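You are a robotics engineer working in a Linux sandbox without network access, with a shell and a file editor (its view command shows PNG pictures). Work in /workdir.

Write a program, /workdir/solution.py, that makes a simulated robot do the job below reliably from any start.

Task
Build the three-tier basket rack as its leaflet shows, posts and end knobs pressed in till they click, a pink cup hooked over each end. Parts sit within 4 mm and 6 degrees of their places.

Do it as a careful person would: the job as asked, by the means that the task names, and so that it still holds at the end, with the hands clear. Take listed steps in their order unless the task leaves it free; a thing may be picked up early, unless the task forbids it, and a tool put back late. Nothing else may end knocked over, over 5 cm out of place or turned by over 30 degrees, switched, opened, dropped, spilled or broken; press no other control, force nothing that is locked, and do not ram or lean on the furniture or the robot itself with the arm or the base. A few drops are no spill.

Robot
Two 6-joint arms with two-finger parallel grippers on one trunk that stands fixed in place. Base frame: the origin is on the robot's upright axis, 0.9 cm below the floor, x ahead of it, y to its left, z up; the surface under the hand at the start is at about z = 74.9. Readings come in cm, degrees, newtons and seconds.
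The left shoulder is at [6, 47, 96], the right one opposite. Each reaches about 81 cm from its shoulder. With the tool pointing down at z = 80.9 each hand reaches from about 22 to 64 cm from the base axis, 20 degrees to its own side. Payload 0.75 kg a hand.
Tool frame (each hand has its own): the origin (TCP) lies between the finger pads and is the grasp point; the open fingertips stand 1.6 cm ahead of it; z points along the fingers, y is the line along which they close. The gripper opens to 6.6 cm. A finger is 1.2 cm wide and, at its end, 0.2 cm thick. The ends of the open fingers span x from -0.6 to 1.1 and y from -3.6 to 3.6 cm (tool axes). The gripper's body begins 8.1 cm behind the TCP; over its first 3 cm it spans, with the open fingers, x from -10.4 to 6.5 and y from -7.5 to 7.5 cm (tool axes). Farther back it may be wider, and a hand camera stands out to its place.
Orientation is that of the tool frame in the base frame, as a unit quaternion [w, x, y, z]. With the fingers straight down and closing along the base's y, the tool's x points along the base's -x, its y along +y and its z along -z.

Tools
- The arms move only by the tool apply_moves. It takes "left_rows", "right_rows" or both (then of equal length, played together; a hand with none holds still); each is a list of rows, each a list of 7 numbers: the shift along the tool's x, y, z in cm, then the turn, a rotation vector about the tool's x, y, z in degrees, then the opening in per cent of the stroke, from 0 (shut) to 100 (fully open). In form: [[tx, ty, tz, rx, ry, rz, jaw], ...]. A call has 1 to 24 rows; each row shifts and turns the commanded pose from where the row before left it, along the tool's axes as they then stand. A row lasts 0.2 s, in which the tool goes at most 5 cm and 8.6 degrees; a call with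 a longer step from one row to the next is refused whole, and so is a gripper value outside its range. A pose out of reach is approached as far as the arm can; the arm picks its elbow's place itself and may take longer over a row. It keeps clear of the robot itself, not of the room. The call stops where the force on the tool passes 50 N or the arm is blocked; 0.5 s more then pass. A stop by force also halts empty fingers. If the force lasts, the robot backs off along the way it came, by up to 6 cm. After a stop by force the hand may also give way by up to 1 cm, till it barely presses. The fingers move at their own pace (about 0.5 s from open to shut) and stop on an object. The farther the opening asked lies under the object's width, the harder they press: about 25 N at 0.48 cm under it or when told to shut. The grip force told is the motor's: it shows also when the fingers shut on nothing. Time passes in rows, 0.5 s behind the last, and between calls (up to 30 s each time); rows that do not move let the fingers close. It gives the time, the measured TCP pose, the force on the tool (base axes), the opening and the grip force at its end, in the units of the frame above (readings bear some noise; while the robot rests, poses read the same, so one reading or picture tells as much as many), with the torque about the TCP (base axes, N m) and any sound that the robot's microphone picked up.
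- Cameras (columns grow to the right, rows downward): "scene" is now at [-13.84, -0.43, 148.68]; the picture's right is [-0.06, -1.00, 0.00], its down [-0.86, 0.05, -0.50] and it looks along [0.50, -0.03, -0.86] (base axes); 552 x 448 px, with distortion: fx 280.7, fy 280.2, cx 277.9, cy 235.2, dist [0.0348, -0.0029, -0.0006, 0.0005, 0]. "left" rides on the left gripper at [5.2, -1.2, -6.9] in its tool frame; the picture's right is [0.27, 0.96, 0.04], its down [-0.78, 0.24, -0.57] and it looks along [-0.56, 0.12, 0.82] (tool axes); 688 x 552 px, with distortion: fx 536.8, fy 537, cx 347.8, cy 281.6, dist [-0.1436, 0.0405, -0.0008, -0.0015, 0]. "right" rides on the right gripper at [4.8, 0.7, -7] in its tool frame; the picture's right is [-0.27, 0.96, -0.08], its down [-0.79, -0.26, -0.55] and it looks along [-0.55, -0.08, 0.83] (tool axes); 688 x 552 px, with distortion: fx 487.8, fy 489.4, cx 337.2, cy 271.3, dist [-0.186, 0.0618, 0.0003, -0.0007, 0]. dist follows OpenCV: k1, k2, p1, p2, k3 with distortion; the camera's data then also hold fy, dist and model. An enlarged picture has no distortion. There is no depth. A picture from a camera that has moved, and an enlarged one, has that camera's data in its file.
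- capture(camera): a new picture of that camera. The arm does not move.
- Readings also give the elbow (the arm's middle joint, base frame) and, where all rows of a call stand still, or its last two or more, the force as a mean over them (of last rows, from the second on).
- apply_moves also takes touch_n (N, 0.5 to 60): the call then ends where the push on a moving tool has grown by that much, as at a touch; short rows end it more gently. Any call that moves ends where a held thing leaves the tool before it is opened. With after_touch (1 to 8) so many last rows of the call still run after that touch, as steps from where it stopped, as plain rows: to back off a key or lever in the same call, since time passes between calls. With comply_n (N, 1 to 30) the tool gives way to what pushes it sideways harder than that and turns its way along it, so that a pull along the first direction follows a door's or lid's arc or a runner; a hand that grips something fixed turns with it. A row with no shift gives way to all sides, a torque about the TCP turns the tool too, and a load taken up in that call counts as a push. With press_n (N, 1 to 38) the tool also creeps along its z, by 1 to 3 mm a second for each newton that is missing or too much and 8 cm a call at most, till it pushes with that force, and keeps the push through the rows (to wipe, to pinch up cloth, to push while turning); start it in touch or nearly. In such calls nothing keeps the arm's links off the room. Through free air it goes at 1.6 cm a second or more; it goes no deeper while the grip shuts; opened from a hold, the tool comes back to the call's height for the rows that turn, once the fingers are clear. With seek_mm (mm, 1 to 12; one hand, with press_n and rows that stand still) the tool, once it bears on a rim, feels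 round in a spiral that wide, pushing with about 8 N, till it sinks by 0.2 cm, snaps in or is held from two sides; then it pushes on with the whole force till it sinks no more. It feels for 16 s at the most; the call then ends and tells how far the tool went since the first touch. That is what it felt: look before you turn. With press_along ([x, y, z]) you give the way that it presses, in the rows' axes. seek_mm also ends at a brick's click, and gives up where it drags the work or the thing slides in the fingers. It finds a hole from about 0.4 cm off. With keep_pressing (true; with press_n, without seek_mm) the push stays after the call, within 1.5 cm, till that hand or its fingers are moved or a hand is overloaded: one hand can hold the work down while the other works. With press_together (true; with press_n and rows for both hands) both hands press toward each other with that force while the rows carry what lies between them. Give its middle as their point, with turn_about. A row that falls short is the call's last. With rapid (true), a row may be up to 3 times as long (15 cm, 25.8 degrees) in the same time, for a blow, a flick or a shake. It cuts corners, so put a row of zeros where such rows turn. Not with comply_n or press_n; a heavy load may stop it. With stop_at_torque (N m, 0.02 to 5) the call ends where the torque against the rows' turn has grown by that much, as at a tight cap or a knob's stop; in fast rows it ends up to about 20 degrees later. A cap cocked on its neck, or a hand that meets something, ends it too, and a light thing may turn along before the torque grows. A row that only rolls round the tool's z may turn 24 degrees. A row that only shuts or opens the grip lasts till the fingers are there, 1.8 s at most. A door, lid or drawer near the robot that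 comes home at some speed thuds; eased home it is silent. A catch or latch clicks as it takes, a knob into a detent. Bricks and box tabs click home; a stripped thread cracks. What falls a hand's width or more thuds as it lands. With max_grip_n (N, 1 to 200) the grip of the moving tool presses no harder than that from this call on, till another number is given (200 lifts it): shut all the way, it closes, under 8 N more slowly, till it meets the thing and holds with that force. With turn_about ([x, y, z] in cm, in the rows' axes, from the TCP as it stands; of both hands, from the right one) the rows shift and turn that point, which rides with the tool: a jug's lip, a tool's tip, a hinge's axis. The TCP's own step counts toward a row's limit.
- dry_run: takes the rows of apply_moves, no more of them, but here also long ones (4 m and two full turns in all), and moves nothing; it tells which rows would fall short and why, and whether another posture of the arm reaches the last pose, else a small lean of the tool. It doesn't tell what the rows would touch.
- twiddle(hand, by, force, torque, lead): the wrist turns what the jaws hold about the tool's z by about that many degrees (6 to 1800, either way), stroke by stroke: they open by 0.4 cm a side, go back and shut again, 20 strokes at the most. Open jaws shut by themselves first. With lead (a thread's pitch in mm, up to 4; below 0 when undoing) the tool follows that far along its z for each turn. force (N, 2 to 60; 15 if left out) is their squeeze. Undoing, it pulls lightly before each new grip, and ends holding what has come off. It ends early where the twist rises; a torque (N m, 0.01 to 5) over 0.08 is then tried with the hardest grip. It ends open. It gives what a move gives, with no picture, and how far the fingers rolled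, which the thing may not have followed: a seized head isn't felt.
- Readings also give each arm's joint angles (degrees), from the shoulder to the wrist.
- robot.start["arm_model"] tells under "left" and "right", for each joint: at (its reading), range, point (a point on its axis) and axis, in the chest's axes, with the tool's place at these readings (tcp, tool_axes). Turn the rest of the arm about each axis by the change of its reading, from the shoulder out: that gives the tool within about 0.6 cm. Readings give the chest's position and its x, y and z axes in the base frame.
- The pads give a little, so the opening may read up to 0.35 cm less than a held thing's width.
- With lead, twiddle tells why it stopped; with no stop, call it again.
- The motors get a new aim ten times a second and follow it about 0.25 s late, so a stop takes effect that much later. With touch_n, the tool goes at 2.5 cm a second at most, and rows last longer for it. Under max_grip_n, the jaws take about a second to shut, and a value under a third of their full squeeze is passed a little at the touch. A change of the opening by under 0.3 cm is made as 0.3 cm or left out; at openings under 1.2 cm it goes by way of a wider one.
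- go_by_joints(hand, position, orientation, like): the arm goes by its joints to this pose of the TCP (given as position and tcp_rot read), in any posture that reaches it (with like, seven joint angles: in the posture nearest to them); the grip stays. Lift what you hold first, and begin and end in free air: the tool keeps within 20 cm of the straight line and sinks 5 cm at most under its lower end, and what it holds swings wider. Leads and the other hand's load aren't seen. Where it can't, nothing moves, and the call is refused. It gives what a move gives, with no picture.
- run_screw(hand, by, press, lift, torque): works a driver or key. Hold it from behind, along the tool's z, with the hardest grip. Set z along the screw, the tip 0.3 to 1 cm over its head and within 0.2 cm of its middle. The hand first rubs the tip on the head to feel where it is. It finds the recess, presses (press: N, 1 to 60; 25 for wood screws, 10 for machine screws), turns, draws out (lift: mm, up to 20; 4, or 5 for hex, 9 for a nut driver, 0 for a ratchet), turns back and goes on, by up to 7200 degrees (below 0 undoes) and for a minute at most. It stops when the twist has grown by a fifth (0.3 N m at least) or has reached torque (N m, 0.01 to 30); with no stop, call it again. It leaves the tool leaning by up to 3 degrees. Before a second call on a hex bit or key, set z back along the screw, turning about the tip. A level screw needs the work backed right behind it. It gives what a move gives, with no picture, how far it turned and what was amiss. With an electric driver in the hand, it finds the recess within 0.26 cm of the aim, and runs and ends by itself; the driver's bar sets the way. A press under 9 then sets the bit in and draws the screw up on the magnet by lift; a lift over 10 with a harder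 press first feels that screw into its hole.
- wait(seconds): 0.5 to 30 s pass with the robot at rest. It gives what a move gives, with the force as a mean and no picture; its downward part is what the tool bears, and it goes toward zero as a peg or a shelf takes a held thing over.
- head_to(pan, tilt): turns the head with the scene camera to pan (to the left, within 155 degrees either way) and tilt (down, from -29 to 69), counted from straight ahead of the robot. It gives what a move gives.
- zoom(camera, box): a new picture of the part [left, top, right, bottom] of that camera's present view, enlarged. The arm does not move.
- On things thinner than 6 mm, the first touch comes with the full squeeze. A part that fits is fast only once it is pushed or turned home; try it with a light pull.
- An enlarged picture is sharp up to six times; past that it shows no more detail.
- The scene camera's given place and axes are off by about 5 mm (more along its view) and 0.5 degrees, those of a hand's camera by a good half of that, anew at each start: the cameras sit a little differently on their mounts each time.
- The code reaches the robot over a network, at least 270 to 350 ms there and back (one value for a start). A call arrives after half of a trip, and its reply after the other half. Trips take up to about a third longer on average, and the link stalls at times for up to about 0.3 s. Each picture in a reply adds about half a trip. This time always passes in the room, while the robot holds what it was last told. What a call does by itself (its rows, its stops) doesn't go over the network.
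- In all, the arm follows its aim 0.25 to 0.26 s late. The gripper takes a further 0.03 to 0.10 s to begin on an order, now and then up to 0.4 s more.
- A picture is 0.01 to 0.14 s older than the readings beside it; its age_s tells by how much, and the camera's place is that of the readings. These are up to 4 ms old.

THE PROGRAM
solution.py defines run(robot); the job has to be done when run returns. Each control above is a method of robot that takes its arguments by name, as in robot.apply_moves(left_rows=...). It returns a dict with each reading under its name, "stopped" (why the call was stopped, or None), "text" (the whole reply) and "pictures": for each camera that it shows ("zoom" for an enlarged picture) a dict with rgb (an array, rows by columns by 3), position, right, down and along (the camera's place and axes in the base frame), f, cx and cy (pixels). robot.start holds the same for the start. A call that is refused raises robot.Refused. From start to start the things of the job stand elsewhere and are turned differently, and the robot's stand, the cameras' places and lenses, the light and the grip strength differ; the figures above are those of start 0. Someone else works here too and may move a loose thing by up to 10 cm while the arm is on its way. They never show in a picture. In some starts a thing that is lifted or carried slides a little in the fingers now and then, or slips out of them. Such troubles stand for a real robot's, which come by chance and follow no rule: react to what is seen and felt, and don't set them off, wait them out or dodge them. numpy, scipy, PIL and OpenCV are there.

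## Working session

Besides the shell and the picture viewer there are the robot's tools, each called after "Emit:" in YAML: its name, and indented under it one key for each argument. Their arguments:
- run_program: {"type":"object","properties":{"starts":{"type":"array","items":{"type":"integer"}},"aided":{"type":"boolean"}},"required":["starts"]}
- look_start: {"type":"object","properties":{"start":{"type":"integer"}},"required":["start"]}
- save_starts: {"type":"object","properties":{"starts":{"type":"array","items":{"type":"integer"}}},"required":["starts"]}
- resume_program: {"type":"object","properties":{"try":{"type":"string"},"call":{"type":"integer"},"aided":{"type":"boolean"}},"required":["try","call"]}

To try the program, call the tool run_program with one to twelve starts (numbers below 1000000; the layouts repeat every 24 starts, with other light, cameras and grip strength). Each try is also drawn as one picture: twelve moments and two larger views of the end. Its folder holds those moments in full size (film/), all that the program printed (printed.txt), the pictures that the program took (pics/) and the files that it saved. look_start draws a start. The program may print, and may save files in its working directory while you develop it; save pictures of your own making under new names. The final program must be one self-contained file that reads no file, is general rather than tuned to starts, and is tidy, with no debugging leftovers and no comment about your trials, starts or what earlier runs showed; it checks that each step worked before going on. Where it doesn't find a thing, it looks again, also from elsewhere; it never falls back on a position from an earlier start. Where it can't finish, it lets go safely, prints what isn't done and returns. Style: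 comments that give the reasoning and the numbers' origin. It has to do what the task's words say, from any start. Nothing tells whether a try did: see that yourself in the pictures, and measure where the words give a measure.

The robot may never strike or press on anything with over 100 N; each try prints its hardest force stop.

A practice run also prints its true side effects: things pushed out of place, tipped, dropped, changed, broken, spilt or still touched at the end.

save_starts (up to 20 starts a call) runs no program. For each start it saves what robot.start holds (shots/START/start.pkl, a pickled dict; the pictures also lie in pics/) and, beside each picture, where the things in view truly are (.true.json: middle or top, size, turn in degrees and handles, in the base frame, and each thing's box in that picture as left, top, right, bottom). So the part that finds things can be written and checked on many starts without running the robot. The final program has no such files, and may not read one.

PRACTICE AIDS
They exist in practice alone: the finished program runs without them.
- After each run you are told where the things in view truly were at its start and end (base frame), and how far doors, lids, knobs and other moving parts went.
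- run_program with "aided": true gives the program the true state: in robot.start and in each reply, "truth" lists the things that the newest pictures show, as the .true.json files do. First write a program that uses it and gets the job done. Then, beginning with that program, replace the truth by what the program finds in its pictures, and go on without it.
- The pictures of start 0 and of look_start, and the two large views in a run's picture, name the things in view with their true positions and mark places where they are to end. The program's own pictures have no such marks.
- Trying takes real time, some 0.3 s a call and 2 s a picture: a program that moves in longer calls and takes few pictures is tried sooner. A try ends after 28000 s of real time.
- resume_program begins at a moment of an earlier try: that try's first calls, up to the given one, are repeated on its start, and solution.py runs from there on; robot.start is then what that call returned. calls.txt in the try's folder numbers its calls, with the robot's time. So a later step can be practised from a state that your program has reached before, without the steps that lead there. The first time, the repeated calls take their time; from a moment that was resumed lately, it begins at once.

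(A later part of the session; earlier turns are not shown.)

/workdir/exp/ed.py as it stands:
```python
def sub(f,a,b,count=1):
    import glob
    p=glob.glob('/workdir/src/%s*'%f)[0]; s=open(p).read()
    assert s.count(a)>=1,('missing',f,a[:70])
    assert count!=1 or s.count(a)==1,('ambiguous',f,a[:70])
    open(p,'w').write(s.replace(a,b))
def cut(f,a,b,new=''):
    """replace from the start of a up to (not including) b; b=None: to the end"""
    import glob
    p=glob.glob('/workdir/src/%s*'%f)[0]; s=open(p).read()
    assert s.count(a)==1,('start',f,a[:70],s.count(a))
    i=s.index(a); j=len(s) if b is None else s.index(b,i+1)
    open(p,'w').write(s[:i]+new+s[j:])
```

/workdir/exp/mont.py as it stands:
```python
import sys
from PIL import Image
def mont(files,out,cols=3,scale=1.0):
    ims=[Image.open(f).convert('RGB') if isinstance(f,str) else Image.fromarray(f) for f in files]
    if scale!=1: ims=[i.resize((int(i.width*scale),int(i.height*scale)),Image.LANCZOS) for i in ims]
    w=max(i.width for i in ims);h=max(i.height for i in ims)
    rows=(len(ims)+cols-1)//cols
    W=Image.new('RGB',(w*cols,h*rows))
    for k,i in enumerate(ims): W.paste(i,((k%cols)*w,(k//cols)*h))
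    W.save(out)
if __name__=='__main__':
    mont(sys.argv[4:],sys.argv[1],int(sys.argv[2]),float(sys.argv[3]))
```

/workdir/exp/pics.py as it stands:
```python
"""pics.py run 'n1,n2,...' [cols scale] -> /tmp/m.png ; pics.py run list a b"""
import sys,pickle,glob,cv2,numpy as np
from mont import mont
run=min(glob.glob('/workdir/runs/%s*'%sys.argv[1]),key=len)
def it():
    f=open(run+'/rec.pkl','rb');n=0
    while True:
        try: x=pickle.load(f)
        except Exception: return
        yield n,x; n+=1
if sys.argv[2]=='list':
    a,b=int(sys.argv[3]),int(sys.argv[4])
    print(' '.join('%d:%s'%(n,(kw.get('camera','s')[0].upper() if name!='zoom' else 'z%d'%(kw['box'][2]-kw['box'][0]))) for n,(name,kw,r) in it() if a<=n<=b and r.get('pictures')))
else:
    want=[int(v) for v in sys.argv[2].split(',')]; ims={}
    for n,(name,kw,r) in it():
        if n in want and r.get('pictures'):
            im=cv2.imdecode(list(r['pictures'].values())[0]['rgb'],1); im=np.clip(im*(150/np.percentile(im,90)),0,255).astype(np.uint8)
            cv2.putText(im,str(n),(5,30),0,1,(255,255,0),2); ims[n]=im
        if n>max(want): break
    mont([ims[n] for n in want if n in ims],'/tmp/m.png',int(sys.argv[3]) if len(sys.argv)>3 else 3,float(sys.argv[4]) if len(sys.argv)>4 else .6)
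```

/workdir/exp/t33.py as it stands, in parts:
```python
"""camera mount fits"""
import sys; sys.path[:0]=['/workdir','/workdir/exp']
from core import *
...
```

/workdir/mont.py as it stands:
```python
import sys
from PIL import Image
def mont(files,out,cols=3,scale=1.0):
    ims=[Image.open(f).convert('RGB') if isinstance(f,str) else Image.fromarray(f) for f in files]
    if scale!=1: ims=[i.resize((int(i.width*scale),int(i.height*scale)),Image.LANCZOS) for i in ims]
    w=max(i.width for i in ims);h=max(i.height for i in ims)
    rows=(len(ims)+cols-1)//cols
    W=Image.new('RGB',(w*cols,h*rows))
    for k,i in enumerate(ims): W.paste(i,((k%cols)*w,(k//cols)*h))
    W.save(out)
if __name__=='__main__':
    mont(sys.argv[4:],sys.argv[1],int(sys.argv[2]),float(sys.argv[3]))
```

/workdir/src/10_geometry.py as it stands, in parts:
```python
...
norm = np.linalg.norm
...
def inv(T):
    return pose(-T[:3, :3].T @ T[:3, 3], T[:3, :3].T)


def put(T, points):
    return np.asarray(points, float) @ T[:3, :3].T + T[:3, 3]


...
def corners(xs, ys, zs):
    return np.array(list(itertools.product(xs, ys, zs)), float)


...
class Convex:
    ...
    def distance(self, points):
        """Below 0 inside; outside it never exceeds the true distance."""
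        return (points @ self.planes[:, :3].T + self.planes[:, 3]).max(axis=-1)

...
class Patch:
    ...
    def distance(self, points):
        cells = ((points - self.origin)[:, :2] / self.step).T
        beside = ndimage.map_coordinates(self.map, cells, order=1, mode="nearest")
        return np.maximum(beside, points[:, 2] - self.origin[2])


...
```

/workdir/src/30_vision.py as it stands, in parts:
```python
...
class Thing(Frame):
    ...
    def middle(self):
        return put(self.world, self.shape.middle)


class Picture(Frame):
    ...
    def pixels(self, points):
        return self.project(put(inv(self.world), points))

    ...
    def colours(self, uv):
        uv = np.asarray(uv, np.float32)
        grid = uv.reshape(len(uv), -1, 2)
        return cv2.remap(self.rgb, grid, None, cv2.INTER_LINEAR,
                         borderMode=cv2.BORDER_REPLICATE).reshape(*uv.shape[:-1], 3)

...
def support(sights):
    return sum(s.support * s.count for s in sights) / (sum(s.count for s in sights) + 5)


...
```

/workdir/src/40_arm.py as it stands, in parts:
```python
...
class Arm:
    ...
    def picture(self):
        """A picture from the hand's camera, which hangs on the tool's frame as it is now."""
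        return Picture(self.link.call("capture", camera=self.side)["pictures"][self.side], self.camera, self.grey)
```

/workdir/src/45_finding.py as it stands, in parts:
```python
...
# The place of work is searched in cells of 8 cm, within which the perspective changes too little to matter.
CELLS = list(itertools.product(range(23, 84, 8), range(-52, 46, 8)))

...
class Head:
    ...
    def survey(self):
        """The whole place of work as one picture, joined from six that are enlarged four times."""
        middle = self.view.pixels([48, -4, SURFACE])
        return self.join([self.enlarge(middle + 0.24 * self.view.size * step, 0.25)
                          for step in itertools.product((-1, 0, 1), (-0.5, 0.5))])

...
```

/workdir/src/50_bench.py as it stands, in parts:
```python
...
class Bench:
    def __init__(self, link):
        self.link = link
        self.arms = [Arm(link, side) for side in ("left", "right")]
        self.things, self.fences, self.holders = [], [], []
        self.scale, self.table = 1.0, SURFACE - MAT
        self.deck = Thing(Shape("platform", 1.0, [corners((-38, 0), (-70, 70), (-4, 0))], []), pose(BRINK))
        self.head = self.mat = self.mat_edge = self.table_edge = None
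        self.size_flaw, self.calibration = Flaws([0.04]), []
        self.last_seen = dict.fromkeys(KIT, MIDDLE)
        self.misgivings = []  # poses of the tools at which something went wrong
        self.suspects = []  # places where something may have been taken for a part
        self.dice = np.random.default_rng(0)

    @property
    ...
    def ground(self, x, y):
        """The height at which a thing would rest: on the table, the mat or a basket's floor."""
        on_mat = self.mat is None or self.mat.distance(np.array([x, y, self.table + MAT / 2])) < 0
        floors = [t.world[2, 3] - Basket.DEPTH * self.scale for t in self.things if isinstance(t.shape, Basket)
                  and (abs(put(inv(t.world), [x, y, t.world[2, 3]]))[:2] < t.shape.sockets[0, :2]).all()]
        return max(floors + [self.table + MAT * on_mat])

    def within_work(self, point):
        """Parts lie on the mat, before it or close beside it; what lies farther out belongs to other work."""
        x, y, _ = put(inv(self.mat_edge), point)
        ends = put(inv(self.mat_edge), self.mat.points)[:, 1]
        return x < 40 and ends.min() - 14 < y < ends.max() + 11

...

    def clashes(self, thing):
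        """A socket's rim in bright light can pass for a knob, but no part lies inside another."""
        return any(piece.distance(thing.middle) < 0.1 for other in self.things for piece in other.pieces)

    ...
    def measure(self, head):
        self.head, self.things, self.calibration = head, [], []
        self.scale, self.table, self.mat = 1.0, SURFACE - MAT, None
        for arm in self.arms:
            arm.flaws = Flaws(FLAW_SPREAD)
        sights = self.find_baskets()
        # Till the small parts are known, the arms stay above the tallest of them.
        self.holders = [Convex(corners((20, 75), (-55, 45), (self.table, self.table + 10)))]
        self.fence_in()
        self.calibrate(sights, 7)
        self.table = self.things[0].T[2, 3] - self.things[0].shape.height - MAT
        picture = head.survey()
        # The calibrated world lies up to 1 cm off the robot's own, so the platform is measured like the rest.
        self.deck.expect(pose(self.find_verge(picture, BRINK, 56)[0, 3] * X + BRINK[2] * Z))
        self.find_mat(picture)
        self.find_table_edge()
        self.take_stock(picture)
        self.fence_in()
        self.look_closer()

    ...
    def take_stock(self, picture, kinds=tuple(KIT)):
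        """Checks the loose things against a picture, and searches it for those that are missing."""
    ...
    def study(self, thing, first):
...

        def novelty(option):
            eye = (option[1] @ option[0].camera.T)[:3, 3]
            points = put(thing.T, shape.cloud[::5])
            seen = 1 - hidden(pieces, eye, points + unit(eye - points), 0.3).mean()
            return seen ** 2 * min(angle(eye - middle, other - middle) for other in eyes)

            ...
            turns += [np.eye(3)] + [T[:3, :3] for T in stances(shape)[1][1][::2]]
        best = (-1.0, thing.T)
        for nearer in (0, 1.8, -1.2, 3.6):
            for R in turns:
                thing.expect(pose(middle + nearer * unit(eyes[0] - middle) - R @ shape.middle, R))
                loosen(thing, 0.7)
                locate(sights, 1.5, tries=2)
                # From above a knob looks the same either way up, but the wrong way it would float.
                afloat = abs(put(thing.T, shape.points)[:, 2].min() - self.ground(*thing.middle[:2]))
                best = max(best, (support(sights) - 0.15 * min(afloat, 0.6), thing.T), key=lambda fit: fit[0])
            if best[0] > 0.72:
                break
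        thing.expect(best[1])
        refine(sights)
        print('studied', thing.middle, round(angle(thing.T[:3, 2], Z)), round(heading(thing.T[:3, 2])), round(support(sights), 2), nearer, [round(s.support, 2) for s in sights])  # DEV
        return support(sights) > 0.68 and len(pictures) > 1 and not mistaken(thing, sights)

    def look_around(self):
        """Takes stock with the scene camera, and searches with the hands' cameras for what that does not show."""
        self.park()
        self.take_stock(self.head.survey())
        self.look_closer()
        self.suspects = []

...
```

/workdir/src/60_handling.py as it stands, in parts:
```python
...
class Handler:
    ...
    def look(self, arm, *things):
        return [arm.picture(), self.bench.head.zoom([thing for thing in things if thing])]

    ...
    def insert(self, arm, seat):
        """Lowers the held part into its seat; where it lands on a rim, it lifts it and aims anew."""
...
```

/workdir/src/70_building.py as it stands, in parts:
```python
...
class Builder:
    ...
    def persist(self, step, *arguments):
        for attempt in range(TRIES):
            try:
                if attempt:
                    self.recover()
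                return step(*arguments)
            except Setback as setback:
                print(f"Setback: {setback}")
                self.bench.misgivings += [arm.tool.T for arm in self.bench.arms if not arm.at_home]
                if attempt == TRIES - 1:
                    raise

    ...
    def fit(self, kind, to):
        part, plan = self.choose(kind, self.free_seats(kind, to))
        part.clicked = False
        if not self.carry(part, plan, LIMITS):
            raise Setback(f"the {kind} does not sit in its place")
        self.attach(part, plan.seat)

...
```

```bash
cd /workdir && ./mk; for s in 40 25 26 28 31 32 34 35 42; do echo -n "$s: "; grep "DROP\|Setback" runs/029_start$s/log.txt | grep -v harness | sed -E 's/ +/ /g; s/\[.*//; s/Setback: //; s/is not where.*/gone/; s/stopped in row.*//' | tr '\n' ';' | cut -c1-330; echo; done; for s in 27 29 41; do echo "== $s"; grep "DROP\|Setback\|TAKE knob\|studied\| ? " runs/029_start$s/log.txt | awk '$1>700' | grep -v harness | sed -E 's/ +/ /g; s/\[ /[/g; s/ \]/]/g; s/ cost.*slant 0//; s/\] \[[-0-9. ]*\]$/]/' | cut -c1-100 | awk '/DROP knob/{f=1} f' | head -24; done
```

```text
40:  119 the fingers do not get round the knob; 170 DROP knob ;1041 DROP cup ;1095 DROP cup ;1148 DROP cup ;

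25:  94 DROP knob ; 207 DROP purple ; 541 DROP divider ; 737 DROP short post ;

26:  109 DROP knob ; 273 DROP long post ; 338 DROP long post ; 523 DROP divider ; 539 the divider gone; 610 the fingers missed the divider; 636 DROP divider ;

28:  384 DROP long post ;

31:  126 the knob gone; 949 DROP knob ; 994 the fingers missed the knob;1008 the knob gone;1119 DROP cup ;

32:  184 DROP purple ; 650 DROP short post ;

34:  255 DROP divider ; 710 DROP short post ; 897 DROP knob ;

35:  95 DROP knob ; 868 there is no room to take the knob as it lies; 882 there is no room to take the knob as it lies;

42:  582 DROP short post ; 920 the cup gone; 943 DROP cup ; 998 DROP cup ;

== 27
 895 DROP knob [32.62 33.59 82.18]
 909 ? knob 0.73 [38.3 45.05 74.51] 116
 912 ? knob 0.89 [38.04 44.86 75.03] 149
 915 ? knob 0.79 [38.65 44.67 75.25] 151
 920 studied [38.64 45.25 73.58] 10 166 0.83 0 [0.71, 0.83, 1.0]
 920 TAKE knob t=2021.5 left [27.38 33.46 75.23] -> [35.25 11.74 96.77]
 966 TAKE knob t=2116.7 right [32.32 -29.52 75.06] -> [35.29 -7.28 96.76]
1008 TAKE knob t=2200.4 right [41.98 -7.25 76.3] -> [22.06 -7.31 96.75]
1053 TAKE knob t=2281.8 left [38.64 45.25 73.58] -> [22.01 11.71 96.76]
1068 DROP knob [36.93 44.45 83.88]
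1086 ? knob 1.0 [35.31 11.76 74.47] 70
1091 studied [35.3 11.71 74.35] 173 31 0.94 0 [1.0, 0.98, 0.98]
1115 ? knob 0.66 [38.25 3.96 74.85] 167
1121 studied [37.27 2.62 78.58] 53 60 0.61 3.6 [0.0, 0.65, 0.64]
1129 ? knob 0.95 [71.58 -28.46 75.55] 62
1134 studied [71.57 -28.31 75.62] 57 -124 0.29 3.6 [0.85, 0.19, 0.3]
1136 ? knob 0.69 [38. -31.78 74.58] 60
1140 studied [37.98 -31.82 74.52] 66 82 0.32 3.6 [0.65, 0.21, 0.28]
1140 Setback: no knob is to be seen
1163 ? knob 0.81 [35.72 11.68 74.51] 73
1163 studied [35.65 11.7 74.44] 73 173 0.75 0 [0.83]
1174 ? knob 0.81 [34.38 -8.91 74.98] 174
1179 studied [35.41 -7.36 74.44] 173 3 0.92 0 [1.0, 0.96, 0.94]
1182 ? knob 0.77 [37.78 -12.98 74.94] 153
== 29
== 41
 833 DROP knob [32.04 -29.44 85.34]
 873 ? knob 0.87 [44.6 42.09 74.92] 115
 878 studied [45.11 42.44 74.44] 145 101 0.74 3.6 [0.77, 0.76, 0.74]
 878 Setback: no grip brings the knob to its place
 891 ? knob 0.86 [39.81 45.19 75.43] 156
 895 studied [40.03 45.09 75.16] 20 168 0.67 3.6 [0.83, 0.51, 0.71]
 895 ? knob 0.7 [34.89 13.78 74.9] 72
 899 studied [34.54 11.46 75.41] 14 30 0.7 3.6 [0.25, 0.87, 0.85]
 904 ? knob 0.66 [40.48 45.24 75.03] 84
 909 studied [40.46 45.23 75.05] 165 -27 0.63 3.6 [0.72, 0.51, 0.67]
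 911 ? knob 0.89 [39.59 44.98 75.22] 154
 916 studied [39.62 44.92 75.18] 151 -38 0.65 3.6 [0.85, 0.64, 0.58]
 916 ? knob 0.67 [33.39 10.92 74.8] 57
 921 studied [33.39 10.77 74.65] 159 12 0.87 0 [0.77, 0.99, 0.99]
 923 ? knob 0.91 [33.71 11.09 75.3] 178
 928 studied [33.56 10.86 74.76] 178 34 0.89 0 [0.9, 0.97, 0.92]
 928 ? knob 0.68 [36.2 -8.7 75.1] 84
 934 studied [34.46 -8.49 75.38] 177 -60 0.74 0 [0.32, 0.87, 0.93]
 938 ? knob 0.85 [34.13 10.91 75.41] 145
 943 studied [33.62 10.83 74.89] 180 -5 0.92 0 [0.98, 0.95, 0.96]
 971 Setback: no knob is to be seen
 983 ? knob 0.96 [44.97 42.59 75.23] 171
 987 studied [44.98 42.61 75.02] 171 83 0.8 0 [0.96, 0.53, 1.0]
 987 Setback: no grip brings the knob to its place
```

```bash
cd /workdir && grep "DROP\|Setback\|TAKE knob\|lost" runs/029_start29/log.txt | grep -v harness | sed -E 's/ +/ /g; s/\[ /[/g; s/ \]/]/g; s/ cost.*slant 0//; s/\] \[[-0-9. ]*\]$/]/' | cut -c1-100 | head -22; echo; grep "DROP\|Setback\|TAKE knob\|shut\|seated" runs/029_start41/log.txt | awk '$1>987' | sed -E 's/ +/ /g' | cut -c1-130 | head -9; python3 exp/pics.py 029_start27 917,920 2 0.7; cp /tmp/m.png /tmp/m1.png; python3 - <<'E'
import cv2,glob,numpy as np
a=cv2.imread('/tmp/m1.png')
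ims=[cv2.resize(cv2.convertScaleAbs(cv2.imread(sorted(glob.glob(f'/workdir/runs/029_start{s}/film/*.png'))[-1])[160:300,60:500],alpha=1.4),(a.shape[1],int(a.shape[1]*140/440)),interpolation=cv2.INTER_CUBIC) for s in (27,29,41)]
cv2.imwrite('/tmp/m.png',np.vstack([a]+ims))
E
```

```text
 107 TAKE knob t=326.4 left [37.43 13.63 75.76] -> [32.99 33.54 75.84]
 134 TAKE knob t=403.3 left [37.84 -7.19 75.78] -> [27.49 33.48 75.84]
 217 DROP divider [43.61 -24.34 86.2]
 219 lost divider [43.62 -24.28 86.3]
 283 DROP divider [43.57 -24.25 87.3]
 285 lost divider [43.63 -24.22 87.54]
 569 Setback: the fingers do not get round the divider
 580 lost short post [47.25 12.28 79.37]
 580 lost knob [51.9 24.66 77.33]
 609 Setback: the fingers missed the divider
 619 lost divider [40.3 -24.24 75.43]
 638 DROP divider [38.31 -24.6 85.21]
 640 lost divider [38.36 -24.59 85.4]
 671 lost divider [44.62 -0.06 97.43]
 772 DROP short post [47.26 27.75 88.86]
 774 lost short post [47.24 27.75 88.88]
 879 DROP short post [47. 12.27 89.25]
 881 lost short post [46.98 12.31 89.23]
 962 TAKE knob t=2014.8 right [35.99 -15.8 75.64] -> [36.07 -8.16 98.72]
 967 lost knob [35.99 -15.8 75.64]
 967 Setback: the knob is not where it was thought to be
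 981 TAKE knob t=2076.5 left [32.99 33.48 76.18] -> [22.06 11.55 98.71]

1003 TAKE knob t=2237.4 left cost 0.49 open 4.4 tilt 22 slant 0 [40.2 45.35 73.66] -> [20.32 10.33 96.96] [-16. 25. 128. 45. 31. 6
1013 shut 2.18 2.36
1032 seated True [ 0.06 0.04 0. -0.14 0.68 0. ] [(0.71, 84), (0.77, 73)]
1032 seated False [-0.03 0.08 -0.04 -2.68 2.99 -1.39] [(0.79, 84), (0.85, 74)]
1049 Setback: the knob did not click
1074 Setback: the knob did not click
1096 Setback: the knob did not click
1120 Setback: the knob did not click
1143 Setback: the knob did not click
```

View /tmp/m.png

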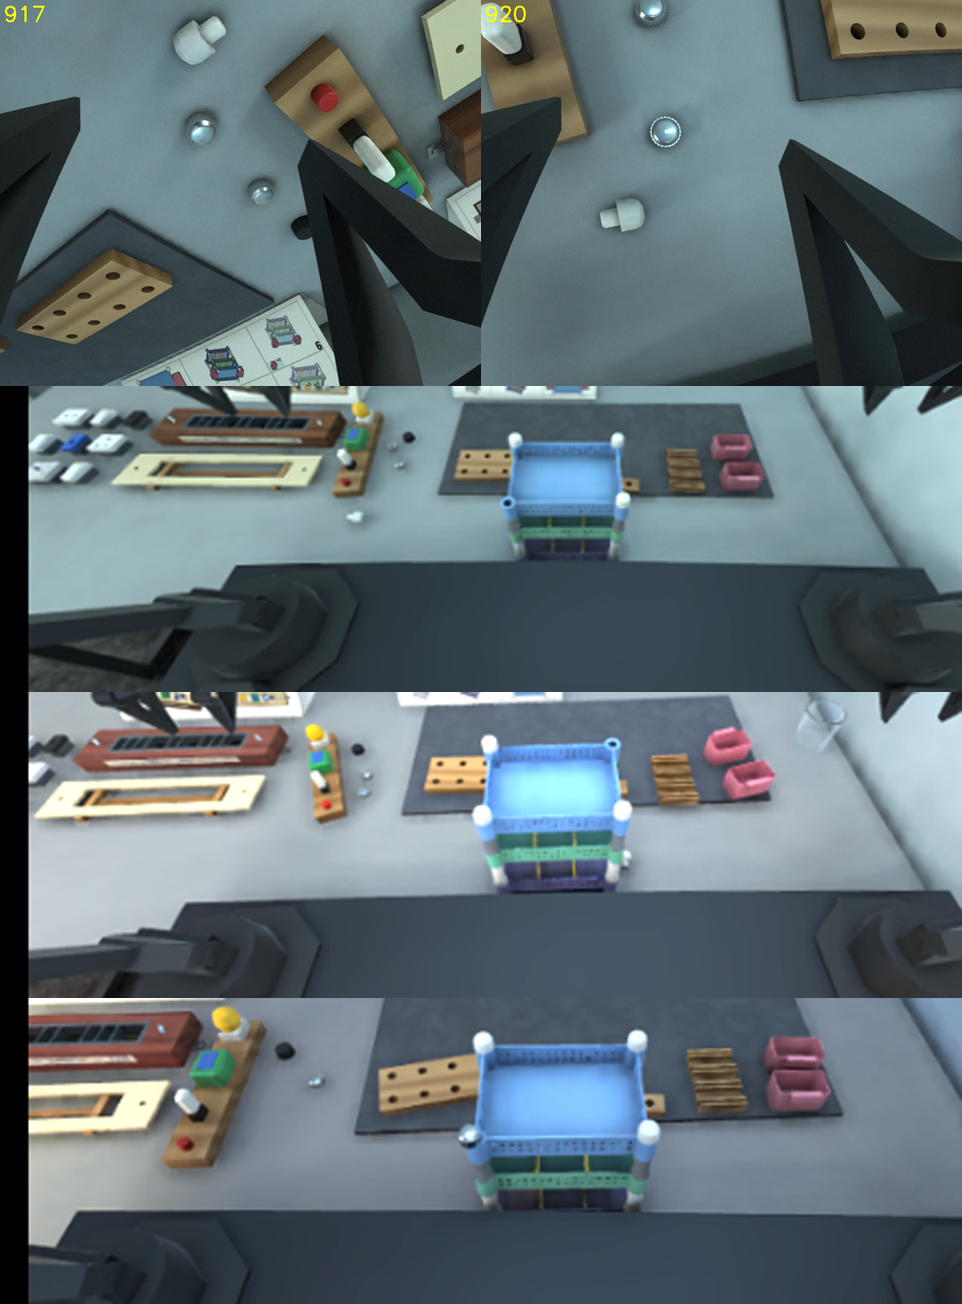

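```bash
cd /workdir && cat > /tmp/p.py <<'E'
import sys; sys.path.insert(0,'/workdir/exp')
from ed import *
sub('50','''        self.suspects = []  # places where something may have been taken for a part
''','''        self.suspects = []  # places where something may have been taken for a part
        self.surveys = []  # the scene camera's first picture of the whole place, and its latest
''')
cut('50','''    def within_work(self, point):''','''    def clashes(self, thing):''','''    def beside_mat(self, point):
        """How far the point lies beyond an end of the mat."""
        y, ends = put(inv(self.mat_edge), point)[1], put(inv(self.mat_edge), self.mat.points)[:, 1]
        return max(ends.min() - y, y - ends.max())

    def within_work(self, point):
        """Parts lie on the mat, close beside it or on the bare strip before it; the rest belongs to other work."""
        x = put(inv(self.mat_edge), point)[0]
        return x < 40 and self.beside_mat(point) < (20 if x < -4 else 11)

    def foreign(self, point):
        """What has stood beside the mat all along is not of the kit, however like a knob a domed nut may look."""
        if len(self.surveys) < 2 or self.beside_mat(point) < 2:
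            return False
        spots = point + corners(*[np.linspace(-1.6, 1.6, 33)] * 2, [0])
        then, now = (picture.colours(picture.pixels(spots)).mean(1) for picture in self.surveys)
        return np.corrcoef(then, now)[0, 1] > 0.7

    def credible(self, thing):
        """Behind the fences, white paper and labels can pass for posts and knobs."""
        point = thing.middle
        fenced = thing.shape.tint is None and any(fence.distance(point + 12 * Z) < 0 for fence in self.fences)
        suspect = any(norm(point - spot) < 3 for spot in self.suspects)
        return self.within_work(point) and not (fenced or suspect or self.foreign(point))

''')
sub('50','''        picture = head.survey()
''','''        picture = head.survey()
        self.surveys = [picture]
''')
sub('50','''        self.take_stock(self.head.survey())
''','''        self.surveys[1:] = [self.head.survey()]
        self.take_stock(self.surveys[1])
''')
sub('50','''        def novelty(option):''','''        def afloat():
            return put(thing.T, shape.points)[:, 2].min() - self.ground(*thing.middle[:2])

        def novelty(option):''')
sub('50','''                afloat = abs(put(thing.T, shape.points)[:, 2].min() - self.ground(*thing.middle[:2]))
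                best = max(best, (support(sights) - 0.15 * min(afloat, 0.6), thing.T), key=lambda fit: fit[0])
''','''                best = max(best, (support(sights) - 0.15 * min(abs(afloat()), 0.6), thing.T), key=lambda fit: fit[0])
''')
sub('45','range(-52, 46, 8)','range(-52, 54, 8)')
E
cat exp/ed.py; python3 /tmp/p.py; grep -n "def clashes" -B3 -A4 src/50_bench.py
```

```text
def sub(f,a,b,count=1):
    import glob
    p=glob.glob('/workdir/src/%s*'%f)[0]; s=open(p).read()
    assert s.count(a)>=1,('missing',f,a[:70])
    assert count!=1 or s.count(a)==1,('ambiguous',f,a[:70])
    open(p,'w').write(s.replace(a,b))
def cut(f,a,b,new=''):
    """replace from the start of a up to (not including) b; b=None: to the end"""
    import glob
    p=glob.glob('/workdir/src/%s*'%f)[0]; s=open(p).read()
    assert s.count(a)==1,('start',f,a[:70],s.count(a))
    i=s.index(a); j=len(s) if b is None else s.index(b,i+1)
    open(p,'w').write(s[:i]+new+s[j:])
64-        suspect = any(norm(point - spot) < 3 for spot in self.suspects)
65-        return self.within_work(point) and not (fenced or suspect or self.foreign(point))
66-
67:    def clashes(self, thing):
68-        """A socket's rim in bright light can pass for a knob, but no part lies inside another."""
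69-        return any(piece.distance(thing.middle) < 0.1 for other in self.things for piece in other.pieces)
70-
71-    # --- getting to know the robot and the place
```

```bash
cd /workdir && ls && wc -l src/*.py && diff -r bak/src_028 src | head -300
```

```text
bak
exp
mk
mont.py
pics
runs
shots
show.py
solution.py
src
start0
   182 src/10_geometry.py
   287 src/20_shapes.py
   373 src/30_vision.py
   265 src/40_arm.py
   247 src/45_finding.py
   551 src/50_bench.py
   448 src/60_handling.py
   360 src/70_building.py
  2713 total
diff -r bak/src_028/45_finding.py src/45_finding.py
9c9
< CELLS = list(itertools.product(range(23, 84, 8), range(-52, 46, 8)))
---
> CELLS = list(itertools.product(range(23, 84, 8), range(-52, 54, 8)))
diff -r bak/src_028/50_bench.py src/50_bench.py
24a25
>         self.surveys = []  # the scene camera's first picture of the whole place, and its latest
40a42,46
>     def beside_mat(self, point):
>         """How far the point lies beyond an end of the mat."""
>         y, ends = put(inv(self.mat_edge), point)[1], put(inv(self.mat_edge), self.mat.points)[:, 1]
>         return max(ends.min() - y, y - ends.max())
> 
42,45c48,58
<         """Parts lie on the mat, before it or close beside it; what lies farther out belongs to other work."""
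<         x, y, _ = put(inv(self.mat_edge), point)
<         ends = put(inv(self.mat_edge), self.mat.points)[:, 1]
<         return x < 40 and ends.min() - 14 < y < ends.max() + 11
---
>         """Parts lie on the mat, close beside it or on the bare strip before it; the rest belongs to other work."""
>         x = put(inv(self.mat_edge), point)[0]
>         return x < 40 and self.beside_mat(point) < (20 if x < -4 else 11)
> 
>     def foreign(self, point):
>         """What has stood beside the mat all along is not of the kit, however like a knob a domed nut may look."""
>         if len(self.surveys) < 2 or self.beside_mat(point) < 2:
>             return False
>         spots = point + corners(*[np.linspace(-1.6, 1.6, 33)] * 2, [0])
>         then, now = (picture.colours(picture.pixels(spots)).mean(1) for picture in self.surveys)
>         return np.corrcoef(then, now)[0, 1] > 0.7
49,51c62,65
<         fenced = any(fence.distance(thing.middle + 12 * Z) < 0 for fence in self.fences)
<         suspect = any(norm(thing.middle - spot) < 3 for spot in self.suspects)
<         return self.within_work(thing.middle) and not suspect and not (fenced and thing.shape.tint is None)
---
>         point = thing.middle
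>         fenced = thing.shape.tint is None and any(fence.distance(point + 12 * Z) < 0 for fence in self.fences)
>         suspect = any(norm(point - spot) < 3 for spot in self.suspects)
>         return self.within_work(point) and not (fenced or suspect or self.foreign(point))
81a96
>         self.surveys = [picture]
353a369,371
>         def afloat():
>             return put(thing.T, shape.points)[:, 2].min() - self.ground(*thing.middle[:2])
> 
380,381c398
<                 afloat = abs(put(thing.T, shape.points)[:, 2].min() - self.ground(*thing.middle[:2]))
<                 best = max(best, (support(sights) - 0.15 * min(afloat, 0.6), thing.T), key=lambda fit: fit[0])
---
>                 best = max(best, (support(sights) - 0.15 * min(abs(afloat()), 0.6), thing.T), key=lambda fit: fit[0])
392c409,410
<         self.take_stock(self.head.survey())
---
>         self.surveys[1:] = [self.head.survey()]
>         self.take_stock(self.surveys[1])
diff -r bak/src_028/70_building.py src/70_building.py
182c182,184
<                 if distance > 16:
---
>                 # What lies close to the purple basket is easier to take once that has gone to the site.
>                 wedged = any(piece.distance(part.middle) < 4 for t in bench.loose("purple") for piece in t.pieces)
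>                 if distance > (3 if wedged and not part.sunk else 16):
```

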